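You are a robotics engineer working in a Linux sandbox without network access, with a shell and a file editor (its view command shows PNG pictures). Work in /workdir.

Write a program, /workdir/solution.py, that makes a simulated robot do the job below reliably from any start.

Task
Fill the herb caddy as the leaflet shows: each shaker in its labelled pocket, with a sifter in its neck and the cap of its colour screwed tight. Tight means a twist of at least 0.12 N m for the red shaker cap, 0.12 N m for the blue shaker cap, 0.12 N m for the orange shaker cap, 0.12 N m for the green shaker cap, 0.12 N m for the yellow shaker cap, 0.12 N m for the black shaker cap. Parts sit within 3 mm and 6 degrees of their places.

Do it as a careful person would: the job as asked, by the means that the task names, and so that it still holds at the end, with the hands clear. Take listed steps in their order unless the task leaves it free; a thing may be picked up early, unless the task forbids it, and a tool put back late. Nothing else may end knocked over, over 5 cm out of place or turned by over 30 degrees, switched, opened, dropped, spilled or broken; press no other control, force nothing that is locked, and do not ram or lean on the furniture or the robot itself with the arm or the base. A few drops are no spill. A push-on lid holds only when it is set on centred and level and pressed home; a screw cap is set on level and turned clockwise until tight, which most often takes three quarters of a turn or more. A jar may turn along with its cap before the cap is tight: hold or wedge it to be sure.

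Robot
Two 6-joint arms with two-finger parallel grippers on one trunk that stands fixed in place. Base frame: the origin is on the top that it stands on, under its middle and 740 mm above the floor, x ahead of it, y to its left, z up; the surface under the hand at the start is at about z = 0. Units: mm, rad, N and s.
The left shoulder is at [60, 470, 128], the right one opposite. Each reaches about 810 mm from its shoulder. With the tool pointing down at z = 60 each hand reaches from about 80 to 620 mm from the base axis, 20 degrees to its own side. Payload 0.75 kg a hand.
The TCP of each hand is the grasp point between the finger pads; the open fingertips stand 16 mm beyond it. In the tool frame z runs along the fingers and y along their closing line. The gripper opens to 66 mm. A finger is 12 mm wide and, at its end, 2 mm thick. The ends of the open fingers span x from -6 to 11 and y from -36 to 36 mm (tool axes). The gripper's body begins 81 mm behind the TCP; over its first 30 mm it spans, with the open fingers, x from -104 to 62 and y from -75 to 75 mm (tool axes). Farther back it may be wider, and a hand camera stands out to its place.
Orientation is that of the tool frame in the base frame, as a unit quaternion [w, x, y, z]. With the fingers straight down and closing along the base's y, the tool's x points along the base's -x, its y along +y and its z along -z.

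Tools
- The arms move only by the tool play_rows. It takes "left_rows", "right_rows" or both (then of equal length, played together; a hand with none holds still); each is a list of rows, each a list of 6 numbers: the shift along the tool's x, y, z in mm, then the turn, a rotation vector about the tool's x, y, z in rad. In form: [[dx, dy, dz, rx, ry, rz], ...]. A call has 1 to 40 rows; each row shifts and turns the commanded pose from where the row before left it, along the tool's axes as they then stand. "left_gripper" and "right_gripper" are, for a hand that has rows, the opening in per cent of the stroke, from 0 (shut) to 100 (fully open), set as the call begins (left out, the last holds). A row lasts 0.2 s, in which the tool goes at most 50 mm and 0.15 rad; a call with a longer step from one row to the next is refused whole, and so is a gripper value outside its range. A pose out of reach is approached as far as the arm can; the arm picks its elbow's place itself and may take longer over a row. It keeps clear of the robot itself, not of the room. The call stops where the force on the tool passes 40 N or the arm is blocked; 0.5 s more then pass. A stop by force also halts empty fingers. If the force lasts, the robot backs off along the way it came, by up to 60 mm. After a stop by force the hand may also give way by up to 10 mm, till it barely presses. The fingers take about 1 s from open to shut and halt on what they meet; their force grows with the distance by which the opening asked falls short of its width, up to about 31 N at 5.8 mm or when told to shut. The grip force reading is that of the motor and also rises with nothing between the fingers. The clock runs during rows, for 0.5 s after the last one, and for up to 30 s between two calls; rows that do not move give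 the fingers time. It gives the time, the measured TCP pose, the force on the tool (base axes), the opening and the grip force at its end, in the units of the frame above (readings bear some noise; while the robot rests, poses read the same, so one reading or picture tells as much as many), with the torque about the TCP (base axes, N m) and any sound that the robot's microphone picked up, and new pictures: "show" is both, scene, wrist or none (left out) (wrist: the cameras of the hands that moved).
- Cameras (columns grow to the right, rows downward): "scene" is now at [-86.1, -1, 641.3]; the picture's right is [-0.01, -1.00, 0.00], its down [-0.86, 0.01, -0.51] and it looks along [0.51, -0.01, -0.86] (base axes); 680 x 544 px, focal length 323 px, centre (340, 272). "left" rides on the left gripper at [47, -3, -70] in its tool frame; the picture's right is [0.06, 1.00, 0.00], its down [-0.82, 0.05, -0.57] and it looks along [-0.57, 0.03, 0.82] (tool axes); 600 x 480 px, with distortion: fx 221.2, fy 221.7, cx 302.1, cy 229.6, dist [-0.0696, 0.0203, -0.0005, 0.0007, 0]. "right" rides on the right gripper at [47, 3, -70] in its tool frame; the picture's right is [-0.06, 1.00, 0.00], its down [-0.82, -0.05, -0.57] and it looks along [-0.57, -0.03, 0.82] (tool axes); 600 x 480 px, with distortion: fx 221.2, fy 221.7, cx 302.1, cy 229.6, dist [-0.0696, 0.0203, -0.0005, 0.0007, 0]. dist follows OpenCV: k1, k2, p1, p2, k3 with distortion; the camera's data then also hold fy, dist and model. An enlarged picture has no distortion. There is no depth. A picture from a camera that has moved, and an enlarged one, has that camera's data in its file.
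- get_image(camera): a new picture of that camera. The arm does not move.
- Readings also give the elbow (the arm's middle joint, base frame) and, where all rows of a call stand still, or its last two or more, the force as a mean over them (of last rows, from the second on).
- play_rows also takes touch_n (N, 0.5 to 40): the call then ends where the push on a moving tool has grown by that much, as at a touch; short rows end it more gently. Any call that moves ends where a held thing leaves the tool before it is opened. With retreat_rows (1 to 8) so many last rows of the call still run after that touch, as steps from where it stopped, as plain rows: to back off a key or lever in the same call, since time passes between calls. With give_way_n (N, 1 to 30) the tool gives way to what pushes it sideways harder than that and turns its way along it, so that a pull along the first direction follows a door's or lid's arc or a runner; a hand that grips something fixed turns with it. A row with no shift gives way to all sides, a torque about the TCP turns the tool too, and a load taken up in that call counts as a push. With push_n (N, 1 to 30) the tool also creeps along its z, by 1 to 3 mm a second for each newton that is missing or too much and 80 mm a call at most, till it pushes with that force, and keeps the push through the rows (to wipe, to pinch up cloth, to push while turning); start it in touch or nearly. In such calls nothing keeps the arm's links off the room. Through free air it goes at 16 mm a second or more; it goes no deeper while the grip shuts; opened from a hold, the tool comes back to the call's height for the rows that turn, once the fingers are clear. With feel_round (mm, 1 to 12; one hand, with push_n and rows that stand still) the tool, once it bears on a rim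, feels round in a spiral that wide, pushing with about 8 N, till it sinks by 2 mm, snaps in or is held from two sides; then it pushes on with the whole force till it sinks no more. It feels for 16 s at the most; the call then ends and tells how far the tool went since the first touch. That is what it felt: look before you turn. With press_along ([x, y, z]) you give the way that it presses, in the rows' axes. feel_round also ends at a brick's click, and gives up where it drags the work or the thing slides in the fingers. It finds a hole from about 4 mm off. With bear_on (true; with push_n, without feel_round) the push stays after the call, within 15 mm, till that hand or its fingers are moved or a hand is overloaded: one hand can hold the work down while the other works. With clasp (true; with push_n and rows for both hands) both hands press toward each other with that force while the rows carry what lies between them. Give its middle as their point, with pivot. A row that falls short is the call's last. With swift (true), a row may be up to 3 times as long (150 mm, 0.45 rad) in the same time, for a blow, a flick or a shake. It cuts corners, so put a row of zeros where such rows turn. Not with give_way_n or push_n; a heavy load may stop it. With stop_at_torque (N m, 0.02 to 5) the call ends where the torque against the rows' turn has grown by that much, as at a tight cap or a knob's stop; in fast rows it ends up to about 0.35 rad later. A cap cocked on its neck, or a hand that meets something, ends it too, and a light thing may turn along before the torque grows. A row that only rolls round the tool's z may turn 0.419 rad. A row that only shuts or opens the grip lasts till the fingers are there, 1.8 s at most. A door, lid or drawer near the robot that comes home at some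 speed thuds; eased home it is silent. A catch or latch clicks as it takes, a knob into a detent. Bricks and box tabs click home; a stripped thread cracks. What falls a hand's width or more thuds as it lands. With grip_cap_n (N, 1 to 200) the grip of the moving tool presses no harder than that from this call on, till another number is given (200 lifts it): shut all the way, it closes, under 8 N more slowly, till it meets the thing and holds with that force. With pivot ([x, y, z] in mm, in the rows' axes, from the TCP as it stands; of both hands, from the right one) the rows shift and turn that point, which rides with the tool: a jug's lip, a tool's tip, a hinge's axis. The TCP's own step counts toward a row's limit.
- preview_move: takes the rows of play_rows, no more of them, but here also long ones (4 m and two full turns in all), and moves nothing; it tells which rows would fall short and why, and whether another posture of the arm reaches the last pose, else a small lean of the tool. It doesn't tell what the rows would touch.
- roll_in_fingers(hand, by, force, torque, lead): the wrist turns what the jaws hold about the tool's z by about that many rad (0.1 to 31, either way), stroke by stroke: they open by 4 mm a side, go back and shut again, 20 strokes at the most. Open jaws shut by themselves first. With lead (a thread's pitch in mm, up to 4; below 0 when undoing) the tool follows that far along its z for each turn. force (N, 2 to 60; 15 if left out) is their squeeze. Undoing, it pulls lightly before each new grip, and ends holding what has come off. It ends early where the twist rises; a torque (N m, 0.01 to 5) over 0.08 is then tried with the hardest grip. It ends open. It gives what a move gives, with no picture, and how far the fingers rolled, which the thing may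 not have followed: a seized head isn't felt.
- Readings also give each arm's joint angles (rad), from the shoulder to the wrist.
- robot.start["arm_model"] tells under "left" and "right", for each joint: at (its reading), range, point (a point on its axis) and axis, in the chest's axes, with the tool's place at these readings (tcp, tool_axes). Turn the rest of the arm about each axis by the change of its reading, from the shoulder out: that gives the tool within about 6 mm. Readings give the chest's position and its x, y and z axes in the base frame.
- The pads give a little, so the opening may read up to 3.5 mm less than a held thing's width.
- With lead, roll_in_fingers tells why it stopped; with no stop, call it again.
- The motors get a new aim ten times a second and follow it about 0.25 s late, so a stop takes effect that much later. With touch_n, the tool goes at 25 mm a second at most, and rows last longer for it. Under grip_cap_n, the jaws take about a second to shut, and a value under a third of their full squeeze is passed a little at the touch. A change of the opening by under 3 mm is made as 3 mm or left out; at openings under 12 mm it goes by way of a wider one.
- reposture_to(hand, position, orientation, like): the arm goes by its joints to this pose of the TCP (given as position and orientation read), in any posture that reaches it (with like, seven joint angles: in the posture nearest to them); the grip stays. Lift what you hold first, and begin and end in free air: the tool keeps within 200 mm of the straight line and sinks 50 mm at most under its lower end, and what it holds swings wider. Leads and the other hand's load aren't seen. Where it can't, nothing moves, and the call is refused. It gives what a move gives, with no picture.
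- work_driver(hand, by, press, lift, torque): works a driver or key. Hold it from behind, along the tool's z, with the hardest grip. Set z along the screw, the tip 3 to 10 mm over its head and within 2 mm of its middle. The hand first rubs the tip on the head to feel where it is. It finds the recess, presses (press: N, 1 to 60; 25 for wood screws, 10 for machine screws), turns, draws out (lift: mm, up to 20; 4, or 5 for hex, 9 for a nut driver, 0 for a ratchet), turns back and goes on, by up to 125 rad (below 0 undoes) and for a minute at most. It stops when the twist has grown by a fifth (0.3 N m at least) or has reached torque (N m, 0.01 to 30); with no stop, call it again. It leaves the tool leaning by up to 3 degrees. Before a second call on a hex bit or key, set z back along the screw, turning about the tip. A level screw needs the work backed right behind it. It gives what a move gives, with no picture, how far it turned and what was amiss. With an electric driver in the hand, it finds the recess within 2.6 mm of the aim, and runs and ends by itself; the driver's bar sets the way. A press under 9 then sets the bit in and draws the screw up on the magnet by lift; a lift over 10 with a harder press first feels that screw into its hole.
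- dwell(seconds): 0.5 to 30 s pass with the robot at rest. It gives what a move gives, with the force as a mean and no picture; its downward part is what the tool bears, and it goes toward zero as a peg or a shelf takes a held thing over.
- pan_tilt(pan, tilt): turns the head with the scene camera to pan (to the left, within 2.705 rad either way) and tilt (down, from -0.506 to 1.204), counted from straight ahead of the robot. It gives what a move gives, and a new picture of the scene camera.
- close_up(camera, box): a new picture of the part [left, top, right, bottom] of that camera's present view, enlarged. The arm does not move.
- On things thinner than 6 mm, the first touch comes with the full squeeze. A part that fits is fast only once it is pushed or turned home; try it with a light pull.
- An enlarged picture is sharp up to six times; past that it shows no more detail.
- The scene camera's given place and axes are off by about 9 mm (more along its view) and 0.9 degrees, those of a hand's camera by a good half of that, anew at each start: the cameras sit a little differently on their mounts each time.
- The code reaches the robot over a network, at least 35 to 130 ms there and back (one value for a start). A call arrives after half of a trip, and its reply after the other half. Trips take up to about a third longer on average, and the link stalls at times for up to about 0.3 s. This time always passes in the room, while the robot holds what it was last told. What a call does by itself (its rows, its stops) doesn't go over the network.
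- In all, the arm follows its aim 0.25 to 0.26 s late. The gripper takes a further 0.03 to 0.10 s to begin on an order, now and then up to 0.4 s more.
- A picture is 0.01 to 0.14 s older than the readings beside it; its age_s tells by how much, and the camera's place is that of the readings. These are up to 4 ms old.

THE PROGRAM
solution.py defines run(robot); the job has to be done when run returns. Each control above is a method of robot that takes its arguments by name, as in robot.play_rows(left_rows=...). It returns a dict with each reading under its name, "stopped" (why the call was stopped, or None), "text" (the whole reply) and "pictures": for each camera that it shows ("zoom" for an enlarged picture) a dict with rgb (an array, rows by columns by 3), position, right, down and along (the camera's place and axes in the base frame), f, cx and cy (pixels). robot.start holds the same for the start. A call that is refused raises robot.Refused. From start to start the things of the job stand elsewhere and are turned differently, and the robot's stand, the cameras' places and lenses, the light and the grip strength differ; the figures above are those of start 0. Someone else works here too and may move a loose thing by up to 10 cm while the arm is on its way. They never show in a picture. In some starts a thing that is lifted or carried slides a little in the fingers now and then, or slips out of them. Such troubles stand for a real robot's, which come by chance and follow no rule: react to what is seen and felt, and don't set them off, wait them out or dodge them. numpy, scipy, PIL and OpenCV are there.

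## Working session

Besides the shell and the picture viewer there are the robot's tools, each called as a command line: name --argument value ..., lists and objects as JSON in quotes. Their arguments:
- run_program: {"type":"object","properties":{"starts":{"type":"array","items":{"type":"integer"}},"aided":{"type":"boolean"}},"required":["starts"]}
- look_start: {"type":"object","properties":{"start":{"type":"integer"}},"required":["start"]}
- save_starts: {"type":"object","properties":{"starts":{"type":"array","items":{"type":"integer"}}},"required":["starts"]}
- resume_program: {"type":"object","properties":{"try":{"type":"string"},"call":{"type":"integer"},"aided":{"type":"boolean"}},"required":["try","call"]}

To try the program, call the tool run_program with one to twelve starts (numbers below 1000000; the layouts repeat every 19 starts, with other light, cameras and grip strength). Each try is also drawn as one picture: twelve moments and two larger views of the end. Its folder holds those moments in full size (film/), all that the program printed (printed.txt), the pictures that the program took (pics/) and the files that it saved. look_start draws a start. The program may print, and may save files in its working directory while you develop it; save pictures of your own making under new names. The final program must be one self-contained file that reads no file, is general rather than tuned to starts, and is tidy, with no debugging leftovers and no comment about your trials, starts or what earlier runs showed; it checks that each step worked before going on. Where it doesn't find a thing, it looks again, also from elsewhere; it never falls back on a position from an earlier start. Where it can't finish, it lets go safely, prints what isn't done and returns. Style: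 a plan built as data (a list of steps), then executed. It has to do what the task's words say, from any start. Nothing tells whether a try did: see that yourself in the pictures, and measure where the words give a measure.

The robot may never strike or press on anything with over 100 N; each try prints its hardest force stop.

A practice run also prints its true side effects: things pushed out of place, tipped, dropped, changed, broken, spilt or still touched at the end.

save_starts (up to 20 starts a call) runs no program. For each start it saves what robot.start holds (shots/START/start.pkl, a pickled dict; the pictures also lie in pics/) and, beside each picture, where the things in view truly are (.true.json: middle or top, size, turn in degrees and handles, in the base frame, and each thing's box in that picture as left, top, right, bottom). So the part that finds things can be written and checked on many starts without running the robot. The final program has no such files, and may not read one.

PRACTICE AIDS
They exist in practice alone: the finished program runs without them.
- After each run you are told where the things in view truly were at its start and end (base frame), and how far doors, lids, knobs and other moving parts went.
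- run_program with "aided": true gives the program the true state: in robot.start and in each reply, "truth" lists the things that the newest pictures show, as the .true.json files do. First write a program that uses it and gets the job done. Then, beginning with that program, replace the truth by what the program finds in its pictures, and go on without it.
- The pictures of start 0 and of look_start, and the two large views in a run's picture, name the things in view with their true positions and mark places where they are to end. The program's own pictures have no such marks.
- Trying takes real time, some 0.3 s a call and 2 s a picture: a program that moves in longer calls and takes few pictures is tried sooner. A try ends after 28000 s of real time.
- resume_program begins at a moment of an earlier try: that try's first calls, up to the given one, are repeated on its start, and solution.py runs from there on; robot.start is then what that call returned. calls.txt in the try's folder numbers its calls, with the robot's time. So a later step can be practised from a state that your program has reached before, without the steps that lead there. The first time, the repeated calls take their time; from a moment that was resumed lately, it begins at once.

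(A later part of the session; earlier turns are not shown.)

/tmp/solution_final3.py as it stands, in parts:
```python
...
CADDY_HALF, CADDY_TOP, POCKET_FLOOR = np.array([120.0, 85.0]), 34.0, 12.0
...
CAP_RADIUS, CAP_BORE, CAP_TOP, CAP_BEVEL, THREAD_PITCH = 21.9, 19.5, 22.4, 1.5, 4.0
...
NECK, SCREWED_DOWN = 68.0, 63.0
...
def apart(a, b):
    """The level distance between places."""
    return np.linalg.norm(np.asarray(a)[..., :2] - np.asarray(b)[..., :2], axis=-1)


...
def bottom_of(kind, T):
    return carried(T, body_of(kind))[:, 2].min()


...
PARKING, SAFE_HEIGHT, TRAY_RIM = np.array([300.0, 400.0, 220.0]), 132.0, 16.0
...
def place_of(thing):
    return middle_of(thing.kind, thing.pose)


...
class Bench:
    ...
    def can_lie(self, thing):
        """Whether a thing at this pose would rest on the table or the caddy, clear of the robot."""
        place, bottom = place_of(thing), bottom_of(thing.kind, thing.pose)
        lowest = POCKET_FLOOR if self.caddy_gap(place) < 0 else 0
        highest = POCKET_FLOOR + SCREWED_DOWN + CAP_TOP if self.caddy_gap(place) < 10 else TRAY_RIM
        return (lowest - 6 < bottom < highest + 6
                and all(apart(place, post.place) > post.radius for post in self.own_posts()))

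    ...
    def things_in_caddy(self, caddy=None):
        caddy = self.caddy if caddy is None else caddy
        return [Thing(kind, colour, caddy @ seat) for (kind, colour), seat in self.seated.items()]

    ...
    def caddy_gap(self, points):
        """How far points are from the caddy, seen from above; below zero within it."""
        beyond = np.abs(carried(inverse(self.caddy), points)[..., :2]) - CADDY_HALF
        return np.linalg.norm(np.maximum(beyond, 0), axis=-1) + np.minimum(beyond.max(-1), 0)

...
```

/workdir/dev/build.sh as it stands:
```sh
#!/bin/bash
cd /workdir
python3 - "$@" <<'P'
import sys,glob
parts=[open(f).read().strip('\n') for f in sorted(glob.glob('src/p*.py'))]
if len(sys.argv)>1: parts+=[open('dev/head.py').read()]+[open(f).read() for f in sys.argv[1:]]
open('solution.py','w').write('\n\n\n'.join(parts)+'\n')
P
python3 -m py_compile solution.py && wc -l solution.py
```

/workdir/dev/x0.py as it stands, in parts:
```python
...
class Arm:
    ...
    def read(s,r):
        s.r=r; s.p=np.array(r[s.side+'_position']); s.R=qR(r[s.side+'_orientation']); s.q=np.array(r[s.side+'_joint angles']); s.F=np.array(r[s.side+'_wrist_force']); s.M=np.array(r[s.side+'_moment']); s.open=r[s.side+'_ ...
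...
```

```bash
cd /workdir && sed -n 1700,2000p solution.py
```

```text
            raise Trouble(f"the {thing.kind} had to be taken out of a gap first")
        if not self.lift(arm, self.close_on(arm, thing, yaw)):
            self.let_go(arm)
            self.lift(arm, self.close_on(arm, thing, yaw))

    def lift(self, arm, gripped):
        """Lifts a gripped thing a little and looks at it; False if it has slid and stayed behind."""
        arm.held = gripped
        try:
            arm.move(arm.tool @ pose(None, -15 * UP), speed=12)
            arm.regain_aim()
        except Trouble:
            self.let_go(arm)
            raise
        self.check_held(arm)
        slide = place_of(arm.held)[2] - place_of(gripped)[2]
        if slide < 4:
            arm.held = gripped
        return slide < 9

    def wedged(self, arm, thing, yaw):
        """Whether the fingers have no room on both sides of a thing, or have failed there before."""
        tool, place = grasp_of(arm, thing, yaw), place_of(thing)
        return (self.clearance(carried(tool, hand(KINDS[thing.kind].width + 4)), place) < 0
                or any(apart(tool[:3, 3], other[:3, 3]) < 15 for other in self.balked))

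    def work_free(self, arm, thing):
        """Takes a disc that stands on its edge by its two faces, and leaves it on the open table."""
        place, (_, thickness, width, _) = place_of(thing), KINDS[thing.kind]
        tool = max((pointing_down(place + 12 * UP, bearing(thing.pose[:3, 2]) + side * np.pi / 2) for side in (-1, 1)),
                   key=lambda tool: self.merit(arm, tool, thickness + 22, place))
        arm.travel(shifted(tool, 35 * UP), SAFE_HEIGHT, thickness + 22)
        arm.move(tool, speed=10)
        arm.grip(0)
        if arm.opening < thickness / 2:
            raise Trouble(f"the fingers did not close on the {thing.kind}")
        places, room = self.free_places([arm])
        free = at_height(places[room.argmax()], width / 2 + arm.tool[2, 3] - place[2])
        target = pointing_down(free, bearing(free - arm.chain.shoulder))
        arm.travel(shifted(target, 20 * UP), SAFE_HEIGHT + 10)
        arm.move(target, speed=5, free=False)
        arm.last_place = free
        self.let_go(arm)

    def search(self):
        """Seeks the missing parts with the hands' cameras: where one last was, in the caddy, all over the table."""
        places = [arm.last_place for arm in self.arms if arm.last_place is not None] + [self.caddy[:3, 3]]
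        places += [at_height(place, 0) * arm.mirror for arm in self.arms for place in LOOKOUTS]
        self.follow_hints()
        for place in places:
            if self.missing():
                self.look_round(at_height(place, 0))
                self.follow_hints()
        if self.missing():
            self.search_rolls.rotate(-1)
            self.mistaken = []

    def look_round(self, place):
        """Seeks the missing parts round a place, from high over it and clear of the mast and the arm's foot."""
        arm, middle = self.use(self.nearer_arm(place)), place
        for post, room in ((at_height(MAST, 0), 185), (at_height(arm.chain.shoulder, 0), 240)):
            middle = post + max(apart(middle, post), room) * heading(bearing(middle - post))
        arm.travel(arm.chain.looking_at(middle, 300, self.search_rolls[0]), 180)
        view = arm.look(place + 140 * heading(np.arange(8) * np.pi / 4))
        floors = [2.0] + [POCKET_FLOOR, CADDY_TOP, POCKET_FLOOR + NECK] * int(self.caddy_gap(place) < 40)
        self.gather([(view, place[:2] - 130, place[:2] + 130, floor) for floor in floors], LYING, FALLEN)

    def follow_hints(self):
        """Takes a close look at each place where a missing part may be."""
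        while self.hints:
            hint = self.hints.pop(0)
            if self.is_new(hint, self.mistaken):
                self.mistaken.append(hint)
                arm = self.nearer_arm(place_of(hint))
                self.approach(arm, hint)
                thing = self.examine(arm, hint)[0]
                if thing and self.is_new(thing):
                    self.mistaken.pop()
                    self.note(thing)

    def holding(self, arm, place, yaw, above=0.0):
        """The tool pose, of about this heading, in which the held thing stands at a pose or above it."""
        twist = yaw - yaw_of(place @ inverse(arm.held.pose))
        if arm.held.kind == "shaker":
            twist -= wrapped(twist, np.pi / 2)
        tool = place @ standing(above * UP, twist) @ inverse(arm.held.pose)
        return arm.chain.within_reach(tool, arm.held.pose[:3, 3])

    def bring(self, arm, target):
        """Takes the lowest way to a tool pose, so that nothing can fall far, and feels the grip after each leg."""
        chain, ends, depth = arm.chain, np.array([arm.tool[:3, 3], target[:3, 3]]), arm.load[:, 2].max()
        detours = np.vstack([np.zeros(3), 75 * heading(np.arange(12) * np.pi / 6)])
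        routes = []
        for first in ends[0] + detours:
            for last in ends[1] + detours:
                corners = np.array([ends[0], first, last, ends[1]])
                along = np.r_[0, np.cumsum(apart(corners[1:], corners[:-1]))]
                marks = np.linspace(0, along[-1], int(along[-1] / 12) + 2)
                places = np.stack([np.interp(marks, along, part) for part in corners.T], 1)
                radii = chain.radius(places)
                if (places[:, 0].max() < ends[:, 0].max() + 10 and radii.max() < max(PICKING_REACH, *radii[[0, -1]]) + 1
                        and radii.min() > min(200, *radii[[0, -1]]) - 1):
                    routes.append(places)
        if not routes:
            arm.travel(target, SAFE_HEIGHT - TIP + depth)
            return
        heights = np.split(self.headroom(arm, np.vstack(routes)), np.cumsum([len(places) for places in routes])[:-1])
        places, heights = min(zip(routes, heights), key=lambda pair: np.sum((pair[1] - depth + 20) ** 2))
        heights = np.minimum(heights, SAFE_HEIGHT - TIP + depth)
        heights[-1] = max(heights[-1], target[2, 3])
        steps = np.abs(np.arange(len(places)) - np.arange(len(places))[:, None])
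        places[:, 2] = np.max(heights - 14 * np.maximum(steps - 1, 0), 1)
        attitudes = np.linspace(chain.polar(arm.tool)[3:], chain.polar(target)[3:], len(places))
        route = [chain.from_polar(np.r_[chain.polar(pose(DOWN, place))[:3], attitude])
                 for place, attitude in zip(places, attitudes)]
        route = [route[0], *route[1:-1:2], route[-1], target]
        for leg in np.array_split(route, len(route) // 6 + 1):
            arm.move(*leg, speed=35)

    def carry(self, arm, place, above, outward=None):
        """Brings the held thing over a pose, its camera looking `outward` if it can; gives the heading."""
        def merit(yaw):
            facing_out = 0 if outward is None else 3 * np.cos(yaw - bearing(outward))
            return self.merit(arm, self.holding(arm, place, yaw), arm.opening + 10, place[:3, 3]) + facing_out

        yaw = max(yaws_for(arm.held.kind, place), key=merit)
        self.bring(arm, self.holding(arm, place, yaw, above))
        return yaw

    def let_go(self, arm, by=13):
        """Opens the fingers and draws them straight up."""
        arm.held = None
        if not arm.lost:
            arm.relax()
        arm.grip(min(arm.opening + by, STROKE))
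        arm.move(raised(arm.tool, SAFE_HEIGHT), speed=25, free=False)

    def free_places(self, arms):
        """Places on the bare table that these arms reach, and how much room there is round each."""
        places = at_height(grid(np.arange(15, 420, 5), np.arange(-400, 401, 5)).reshape(-1, 2), 0)
        reach = np.array([arm.chain.radius(places) for arm in arms])
        open_table = self.open_table(places)
        room = [self.caddy_gap(places) - 55, open_table - 45, np.full(len(places), 20)]
        room += [apart(places, post.place) - post.radius - (115 if post.top > 120 else 55) for post in self.posts()]
        room = np.min(room, 0) - 0.05 * np.abs(reach.max(0) - 400)
        fit = (open_table > 32) & (reach.max(0) < PICKING_REACH) & (room > -45)
        if not fit.any():
            raise Trouble("there is no free place on the table")
        return places[fit], room[fit]

    def touch_down(self, arm, tool):
        """Lowers the held thing from above a tool pose in which it rests on the table; gives it as it lies."""
        arm.move(shifted(tool, 4 * UP), speed=8, free=False)
        if arm.tool[2, 3] < tool[2, 3] + 10:
            arm.move(shifted(tool, -3 * UP), speed=3, free=False)
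        thing = arm.held._replace(pose=arm.tool @ arm.held.pose)
        if arm.tool[2, 3] > tool[2, 3] + 6:
            self.bumps.append(Post(place_of(thing), 10, TRAY_RIM))
            raise Trouble("the table is not free there")
        return thing._replace(pose=shifted(thing.pose, -bottom_of(thing.kind, thing.pose) * UP))

    def set_down(self, arm, arms):
        """Stands the held thing on the table, if it can where all these arms reach it."""
        if abs(pitch_of(self.use(arm).held.pose)) > LEANING:
            thing = self.stand_up(arm)
        else:
            places, room = self.free_places(arms)
            place = standing(places[room.argmax()])
            yaw = self.carry(arm, place, 22)
            self.check_held(arm)
            thing = self.touch_down(arm, self.holding(arm, place, yaw))
        self.loose.append(thing._replace(pose=on_table(thing.pose)))
        self.let_go(arm)
        return self.loose[-1]

    def turning_place(self, arm):
        """A free place, and a heading square to the arm, at which the hand has room to lean both ways."""
        swung = np.vstack([carried(pose(leaning(0, lean), 20 * UP), hand(STROKE)) for lean in (*SWING, 0)]
                          + [at_height(grid((-45, 0, 45), (-22, 22)).reshape(-1, 2), 0)])
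        places = self.free_places([arm])[0]
        places = places[(places[:, :2] % 15 == 0).all(1) & (np.abs(arm.chain.radius(places) - 370) < 140)]
        choices = [(place, bearing(place - arm.chain.shoulder) + side * np.pi / 2)
                   for place in places for side in (-1, 1)]
        if not choices:
            raise Trouble("there is no room to turn a thing over")
        sweeps = np.array([carried(standing(*choice), swung) for choice in choices])
        room = np.minimum(np.maximum(self.open_table(sweeps), sweeps[..., 2] - TRAY_RIM + 15).min(1), 25)
        room += [min(self.clearance(sweep, None), 40) for sweep in sweeps]
        return choices[np.argmax(room - 0.02 * apart(sweeps.mean(1), arm.tool[:3, 3]))]

    def stand_up(self, arm):
        """Stands up a thing held askew: lays it down, leans the hand and grips it anew, as often as need be."""
        place, yaw = self.turning_place(arm)
        kind = arm.held.kind

        def resting_tool(lean, above=0.0):
            return resting(kind, leaning(yaw, lean) @ arm.held.pose[:3, :3], place, above) @ inverse(arm.held.pose)

        self.bring(arm, resting_tool(0, 20))
        gripped = 0.0
        for _ in range(4):
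            self.check_held(arm)
            pitch = wrapped(pitch_of(arm.held.pose) - 0.3) + 0.3
            quarters = min(range(-2, 3), key=lambda count: (
                max(abs(pitch - count * np.pi / 2 - np.mean(SWING)), 1.0), abs(count)))
            lean = pitch - quarters * np.pi / 2
            arm.move(*[resting_tool(step, 14) for step in np.linspace(gripped, lean, 5)], speed=15)
            thing = self.touch_down(arm, resting_tool(lean))
            if quarters == 0:
                return thing
            arm.held, gripped = None, SWING[quarters < 0]
            arm.relax()
            arm.grip(arm.opening + 7)
            swing = [pinch_of(thing, yaw, step) for step in np.linspace(lean, gripped, 5)]
            arm.move(*[shifted(tool, 3 * UP) for tool in swing], speed=15, free=False)
            arm.held = self.shut_on(arm, thing, swing[-1])
            arm.move(shifted(arm.tool, 14 * UP), speed=10)
        raise Trouble(f"the {kind} cannot be stood up")


# ------------------------------------------------------------------ the job

# Each part's way in: how far above its place the last look is taken, the rim is met and nothing can catch
# any more; and how far past its place it is pressed.
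Entry = namedtuple("Entry", "view rim inside press")
ENTRIES = {"shaker": Entry(40.0, 20.5, 17.0, 3.0), "sifter": Entry(32.0, 6.0, 3.2, 4.0),
           "cap": Entry(35.0, 14.0, 10.0, 4.0)}
EASY_REACH, WORKING_REACH, LONGEST_SLIDE = 549.0, 557.0, 42.0
# Twists as the wrist reads them, its own friction included: 0.12 N m is asked for, and a gentle one undoes no cap.
GENTLE, FIRM, TIGHT = 0.12, 0.18, 0.35
# How far the wrist rolls, how far it gives for each N m, and how far a shaker turns in its pocket.
WRIST_STOP, WRIST_GIVE, POCKET_PLAY = 2.85, 0.125, 0.12


class Job(Hands):
    """The steps of the plan; each can be called again after a trouble."""

    def __init__(self, robot):
        super().__init__(robot)
        self.doubted = None
        self.tight = set()

    def reach_to(self, places):
        """How far the nearer arm has to reach to each place."""
        return np.min([arm.chain.radius(places) for arm in self.arms], 0)

    # -- the caddy

    def best_slide(self, pockets):
        """The shift over bare table that brings these pockets within easy reach, the caddy staying near its home."""
        ring = grid(*[np.linspace(-half - 7, half + 7, 25) for half in CADDY_HALF])
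        ring = carried(self.caddy, at_height(np.vstack([ring[0], ring[-1], ring[:, 0], ring[:, -1]]), 0))
        eye = self.overview.camera[:3, 3]

        def cost(shift):
            swept = np.vstack([ring + share * shift for share in (0.25, 0.5, 0.75, 1)])
            in_front = swept + (eye - swept) * CADDY_TOP / eye[2]
            swept = swept[np.minimum(self.caddy_gap(swept), self.caddy_gap(in_front)) > 4]
            near = any((apart(swept, place_of(thing)) < 25).any() for thing in self.loose)
            blocked = shift.any() and (near or not self.bare(swept).all())
            strain = max(self.reach_to(pockets + shift).max() - EASY_REACH, 0)
            return 10 * strain + np.linalg.norm(shift) + 1e4 * blocked

        shifts = at_height(grid(np.arange(-90, 1, 3), np.arange(-90, 91, 3)).reshape(-1, 2), 0)
        astray = apart(self.caddy[:3, 3] + shifts, self.caddy_home)
        return min(shifts[astray <= max(LONGEST_SLIDE, *astray[~shifts.any(1)])], key=cost)

    def draw_caddy_near(self):
        """Slides the caddy a little, if a pocket is beyond both arms' reach, by a wall or a shaker in it."""
        pockets = np.array([self.pocket(colour)[:3, 3] for colour in POCKETS if colour not in self.tight])
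        if self.reach_to(pockets).max() < WORKING_REACH:
            return
        if any(arm.held for arm in self.arms):
            self.clear_hands()
        shift = self.best_slide(pockets)
        if np.linalg.norm(shift) < 5:
            return
        if ("shaker", "red") in self.seated:
            handle = standing((*POCKETS["red"], POCKET_FLOOR + GRASPS["shaker"].height))
        else:
            handle = standing((*np.mean([POCKETS["red"], POCKETS["black"]], 0), CADDY_TOP - 13 + TIP))
        arm = self.use(self.nearer_arm(carried(self.caddy, handle[:3, 3])))
        own = min((0, np.pi), key=lambda own: abs(arm.chain.roll_for(self.caddy[:3, 3], yaw_of(self.caddy) + own)))
        handle = handle @ pointing_down(3 * heading(own), own)
        for height in (SAFE_HEIGHT + 20, handle[2, 3] + 30):
            arm.travel(raised(self.caddy @ handle, height), SAFE_HEIGHT, 56)
            self.check_caddy(arm)
        arm.move(self.caddy @ handle, speed=12)
        arm.grip(0)
        if not 33 < arm.opening < 46:
            raise Trouble("the fingers did not close on the caddy")
        start = arm.tool[:3, 3]
        arm.drag(shift)
        self.caddy = shifted(self.caddy, at_height(arm.tool[:3, 3] - start, 0))
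        self.let_go(arm)
        self.check_caddy(arm)

    # -- bringing a part

    def fetch(self, kind, colour):
        """Takes a part into a hand that reaches its pocket, by way of the table if it lies too far off."""
```

```bash
cd /workdir && sed -n 2000,2260p solution.py
```

```text
        """Takes a part into a hand that reaches its pocket, by way of the table if it lies too far off."""
        self.draw_caddy_near()
        pocket = self.pocket(colour)[:3, 3]
        able = [arm for arm in self.arms if arm.chain.radius(pocket) < WORKING_REACH] or [self.nearer_arm(pocket)]

        def taker(thing):
            arms = [arm for arm in able if can_pick(arm, place_of(thing))]
            return min(arms or self.arms, key=lambda arm: arm.chain.radius(place_of(thing)))

        holder = next((arm for arm in self.arms if arm.held), None)
        if holder is None:
            things = [thing for thing in self.loose if thing.kind == kind and thing.colour in (colour, None)]
            if not things:
                raise Trouble(f"no {kind} is to be found")
            takers = [taker(thing) for thing in things]
            thing = min(things, key=lambda thing: (slant_of(thing.pose) > 0.1, taker(thing) not in able,
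                                                   -takers.count(taker(thing)), apart(place_of(thing), pocket)))
            holder = taker(thing)
            self.pick(holder, thing)
        for _ in range(3):
            if holder in able and not askew(holder.held):
                return self.use(holder)
            thing = self.set_down(holder, self.arms)
            holder = taker(thing)
            self.pick(holder, thing)
        raise Trouble(f"the {kind} cannot be brought to its place")

    # -- putting it in

    def note_shaker(self, colour, seen):
        """Keeps where a shaker stands, as far as its pocket's play allows."""
        seat = inverse(self.caddy) @ seen
        place = POCKETS[colour] + np.clip(seat[:2, 3] - POCKETS[colour], -2.5, 2.5)
        self.seated["shaker", colour] = standing(at_height(place, POCKET_FLOOR), yaw_of(seat))

    def check_shaker(self, arm, colour):
        """Measures where a shaker stands in its pocket, if enough of it shows."""
        shaker = self.caddy @ self.seated["shaker", colour]
        view = self.towards(arm, arm.look(carried(shaker, 1.2 * body_of("shaker"))), shaker[:3, 3])
        fit = find_near(view, "shaker", colour, shaker, 2, IN_POCKET)
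        if fit is not None:
            self.note_shaker(colour, fit.pose)

    def insert(self, arm, colour):
        """Lowers the held part into its place, and keeps hold of it."""
        kind = arm.held.kind
        place = self.seat_for(kind, colour)
        yaw = self.carry(arm, place, ENTRIES[kind].view, place[:3, 3] - self.caddy[:3, 3])
        for attempt in range(5):
            self.check_caddy(arm)
            if kind != "shaker":
                self.check_shaker(arm, colour)
            if not self.check_held(arm, doubted=attempt > 0) or askew(arm.held):
                raise Trouble(f"the {kind} does not sit well in the fingers")
            place = self.seat_for(kind, colour)
            if self.lower(arm, place, self.wind_up(arm) if kind == "cap" else yaw, feel=attempt > 1):
                self.seat(kind, colour, yaw_of(arm.tool @ arm.held.pose))
                return
            arm.relax()
            arm.move(raised(arm.tool, self.holding(arm, place, yaw, ENTRIES[kind].view)[2, 3]), speed=10, free=False)
            arm.move(self.holding(arm, place, yaw, ENTRIES[kind].view))
        raise Trouble(f"the {kind} does not go in")

    def lower(self, arm, place, yaw, feel):
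        """Centres the held part over the rim and lets it in, if need be by feeling round; True if it is home."""
        entry = ENTRIES[arm.held.kind]

        def height():
            return (arm.tool @ arm.held.pose)[2, 3] - place[2, 3]

        def below(level):
            return height() < level and apart((arm.tool @ arm.held.pose)[:3, 3], place[:3, 3]) < 6

        hover = arm.over(self.holding(arm, place, yaw, entry.rim), 5)
        arm.move(hover, speed=10)
        arm.settle(hover, arm.held.pose[:3, 3], level=0.6)
        for depth in (1, 3, 5.5):
            if not below(entry.inside):
                arm.dip(height() - entry.inside + depth)
        if feel and not below(entry.inside):
            arm.let_feel(arm.rows([STILL] * 3, push_n=10, feel_round=3))
            arm.relax()
        if not below(entry.inside):
            return False
        if height() > 7:
            arm.move(arm.over(self.holding(arm, place, yaw), 3), speed=6, free=False)
        for _ in range(4):
            before = height()
            arm.dip(min(before, 6) + entry.press)
            if not 2.5 < height() < before - 2:
                break
        if arm.held.kind != "shaker":
            self.check_held(arm)
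        return below(3.5) and slant_of(arm.tool @ arm.held.pose) < 0.12

    def confirm(self, arm, kind, colour):
        """Looks whether a part that has been let go sits in its place, and gives its pose.

        After a second look in vain the part is taken out again or, if it is not seen, counts as loose;
        only a cap that was felt to be tight is left as it is.
        """
        caddy = self.fit_caddy(arm, arm.look(), on_table(self.caddy), NEAR_BY)
        self.caddy = self.caddy if caddy is None else caddy
        place = self.caddy @ self.seated[kind, colour]
        seen = self.sight(arm, Thing(kind, colour, place), 10, STANDING)
        again, self.doubted = self.doubted == (kind, colour), None
        if seen and sits(seen, place):
            if kind == "shaker":
                self.note_shaker(colour, seen.pose)
            return seen.pose
        if not again:
            self.doubted = kind, colour
            self.seek_caddy(arm)
        elif colour in self.tight:
            return place
        else:
            del self.seated[kind, colour]
            if seen:
                self.pick(arm, seen._replace(colour=None if kind == "sifter" else colour))
        raise Trouble(f"the {kind} does not sit in its place")

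    def is_seated(self, kind, colour):
        """Whether a part is in its place; first, with empty hands, all that is missing is sought."""
        if not any(arm.held for arm in self.arms):
            self.search()
        return (kind, colour) in self.seated

    def put_in(self, kind, colour):
        if not self.is_seated(kind, colour):
            arm = self.fetch(kind, colour)
            self.insert(arm, colour)
            self.let_go(arm)
        else:
            arm = self.hover_over(colour)
        self.confirm(arm, kind, colour)

    def hover_over(self, colour):
        pocket = self.pocket(colour)[:3, 3]
        arm = self.use(self.nearer_arm(pocket))
        roll = np.clip(arm.chain.roll_for(pocket, bearing(pocket - self.caddy[:3, 3])), -FULL_ROLL, FULL_ROLL)
        yaw = bearing(pocket - arm.chain.shoulder) + roll
        arm.travel(pointing_down(at_height(pocket, SAFE_HEIGHT), yaw), SAFE_HEIGHT, STROKE)
        return arm

    # -- screwing a cap

    def wind_up(self, arm):
        """Rolls the free hand back as far as it goes; gives its heading."""
        arm.roll(-FULL_ROLL - arm.wrist, 0.35)
        return yaw_of(arm.tool)

    def nip_up(self, arm):
        """Turns on in small steps, reading the twist at rest; True once it is high, or has long been firm."""
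        firm = 0
        for step in range(30):
            if arm.wrist > WRIST_STOP + 0.06 or step > 5 and not firm:
                break
            arm.roll(0.025, 0.025)
            firm += arm.twist > FIRM
            if firm >= (2 if arm.twist > TIGHT else 20):
                return True
        return False

    def ease_back(self, arm):
        """Turns a shaker by its tight cap back to the middle of its play, gently as long as it is wedged."""
        start = arm.wrist
        arm.roll(-WRIST_GIVE * arm.twist, 0.025)
        for _ in range(25):
            if arm.wrist < start - POCKET_PLAY / 3:
                arm.roll(start - POCKET_PLAY - arm.wrist, 0.025)
                return
            arm.roll(-0.008 if arm.twist > -GENTLE else 0.0, 0.025)

    def twist(self, arm, colour):
        """Turns a gripped cap until it is tight or the wrist can go no farther; the square pocket holds the shaker."""
        start, seat = arm.wrist, self.seated["cap", colour]
        for _ in range(5):
            if arm.wrist > WRIST_STOP - 0.05 or not fingers_on(arm, "cap"):
                break
            arm.roll(min(3.8, WRIST_STOP - arm.wrist), 0.1, THREAD_PITCH, stop_at_torque=0.1)
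            if (arm.reply["stopped"] or arm.twist > FIRM) and self.nip_up(arm):
                self.tight.add(colour)
                self.ease_back(arm)
                break
        sunk = np.inf if colour in self.tight else THREAD_PITCH * (arm.wrist - start) / (2 * np.pi)
        self.seated["cap", colour] = shifted(seat, -min(sunk, seat[2, 3] - POCKET_FLOOR - SCREWED_DOWN) * UP)
        self.let_go(arm, STROKE)

    def screw_on(self, colour):
        if not self.is_seated("cap", colour):
            arm = self.fetch("cap", colour)
            self.insert(arm, colour)
            arm.held = None
            self.twist(arm, colour)
        else:
            arm = self.hover_over(colour)
        for _ in range(4):
            seen = self.confirm(arm, "cap", colour)
            if colour in self.tight:
                return
            self.close_on(arm, Thing("cap", colour, standing(seen[:3, 3])), self.wind_up(arm))
            if self.seated["cap", colour][2, 3] > POCKET_FLOOR + NECK - 1:
                arm.dip(ENTRIES["cap"].press)
            self.twist(arm, colour)
        raise Trouble("the cap does not get tight")

    # -- troubles and the end

    def recover(self, afresh):
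        """Frees the hands and looks at everything anew; a thing still held is set down only to start afresh."""
        for arm in self.arms:
            if arm.held:
                arm.move(raised(arm.tool, SAFE_HEIGHT - TIP + arm.load[:, 2].max()), speed=20, free=False)
            else:
                self.let_go(arm)
        self.survey()
        if afresh:
            self.clear_hands()

    def clear_hands(self):
        """Leaves both hands empty and clear of the work."""
        for arm in self.arms:
            if arm.held:
                self.set_down(arm, [arm])
            self.park(arm)


ORDER = ("orange", "red", "green", "blue", "black", "yellow")
Step = namedtuple("Step", "words action arguments")
PLAN = ([Step("find the caddy and its parts", Job.survey, ())]
        + [Step(f"calibrate the {side} arm", Job.calibrate, (side,)) for side in ("right", "left")]
        + [Step("look for any part that the head did not find", Job.search, ())]
        + [Step(f"stand the {colour} shaker in its pocket", Job.put_in, ("shaker", colour)) for colour in ORDER]
        + [Step(f"put a sifter in the {colour} shaker", Job.put_in, ("sifter", colour)) for colour in ORDER]
        + [Step(f"screw the {colour} cap tight", Job.screw_on, (colour,)) for colour in ORDER]
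        + [Step("clear the hands", Job.clear_hands, ())])
ATTEMPTS = 7


def carry_out(job, step):
    """Tries a step, again after each trouble; True once it has worked."""
    for attempt in range(ATTEMPTS):
        try:
            if attempt:
                job.recover(afresh=attempt > 1)
            step.action(job, *step.arguments)
            return True
        except (Trouble, job.robot.Refused, ValueError) as trouble:
            print(f"{step.words}: {trouble}")
    return False


def run(robot):
    job = Job(robot)
    for number, step in enumerate(PLAN):
        if not carry_out(job, step):
            carry_out(job, PLAN[-1])
            print("Not done: " + "; ".join(step.words for step in PLAN[number:-1]))
            return
    print("The caddy is filled.")
```

```bash
cd /workdir && python3 - <<'P'
f='src/p4_bench.py'
s=open(f).read()
old='''        """Whether a thing at this pose would rest on the table or the caddy, clear of the robot."""
        place, bottom = place_of(thing), bottom_of(thing.kind, thing.pose)
        lowest = POCKET_FLOOR if self.caddy_gap(place) < 0 else 0
        highest = POCKET_FLOOR + SCREWED_DOWN + CAP_TOP if self.caddy_gap(place) < 10 else TRAY_RIM
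'''
new='''        """Whether a thing at this pose would rest on the table, the caddy or what is in it, clear of the robot."""
        place, bottom = place_of(thing), bottom_of(thing.kind, thing.pose)
        lowest = POCKET_FLOOR if self.caddy_gap(place) < 0 else 0
        highest = CADDY_TOP if self.caddy_gap(place) < 10 else TRAY_RIM
        if any(apart(place, place_of(other)) < 60 for other in self.things_in_caddy()):
            highest = POCKET_FLOOR + SCREWED_DOWN + CAP_TOP
'''
assert s.count(old)==1
open(f,'w').write(s.replace(old,new))
P
dev/build.sh && awk 'length>120' solution.py; grep -n "open(\|pickle\|truth" solution.py; python3 -m pyflakes solution.py 2>&1 | head; cp solution.py /tmp/solution_final3.py; cp solution.py /workdir/dev/solution_final3.py; md5sum solution.py; cat dev/chk.py
```

```text
2261 solution.py
python3.13: No module named pyflakes
825866984f56b297beef603a47543635  solution.py
import sys,numpy as np
P=[(-76,-34),(-76,48),(76,-34),(0,48),(0,-34),(76,48)]  # garlic oregano salt chilli pepper seasoning
R=[]
for l in sys.stdin:
    v=[float(x) for x in l.replace(',',' ').split()]
    if not v: continue
    n,c,J=int(v[0]),v[1:4],np.array(v[4:]).reshape(6,3); a=np.radians(c[2]); M=np.array([[np.cos(a),-np.sin(a)],[np.sin(a),np.cos(a)]])
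    d=(J[:,:2]-c[:2])@M-P; y=(J[:,2]-c[2]+45)%90-45; R.append(d)
    print(n,'off',np.hypot(*d.T).round(1),'turn',y)
R=np.array(R); print(R.mean(0).round(1),R.std(0).round(1))
```

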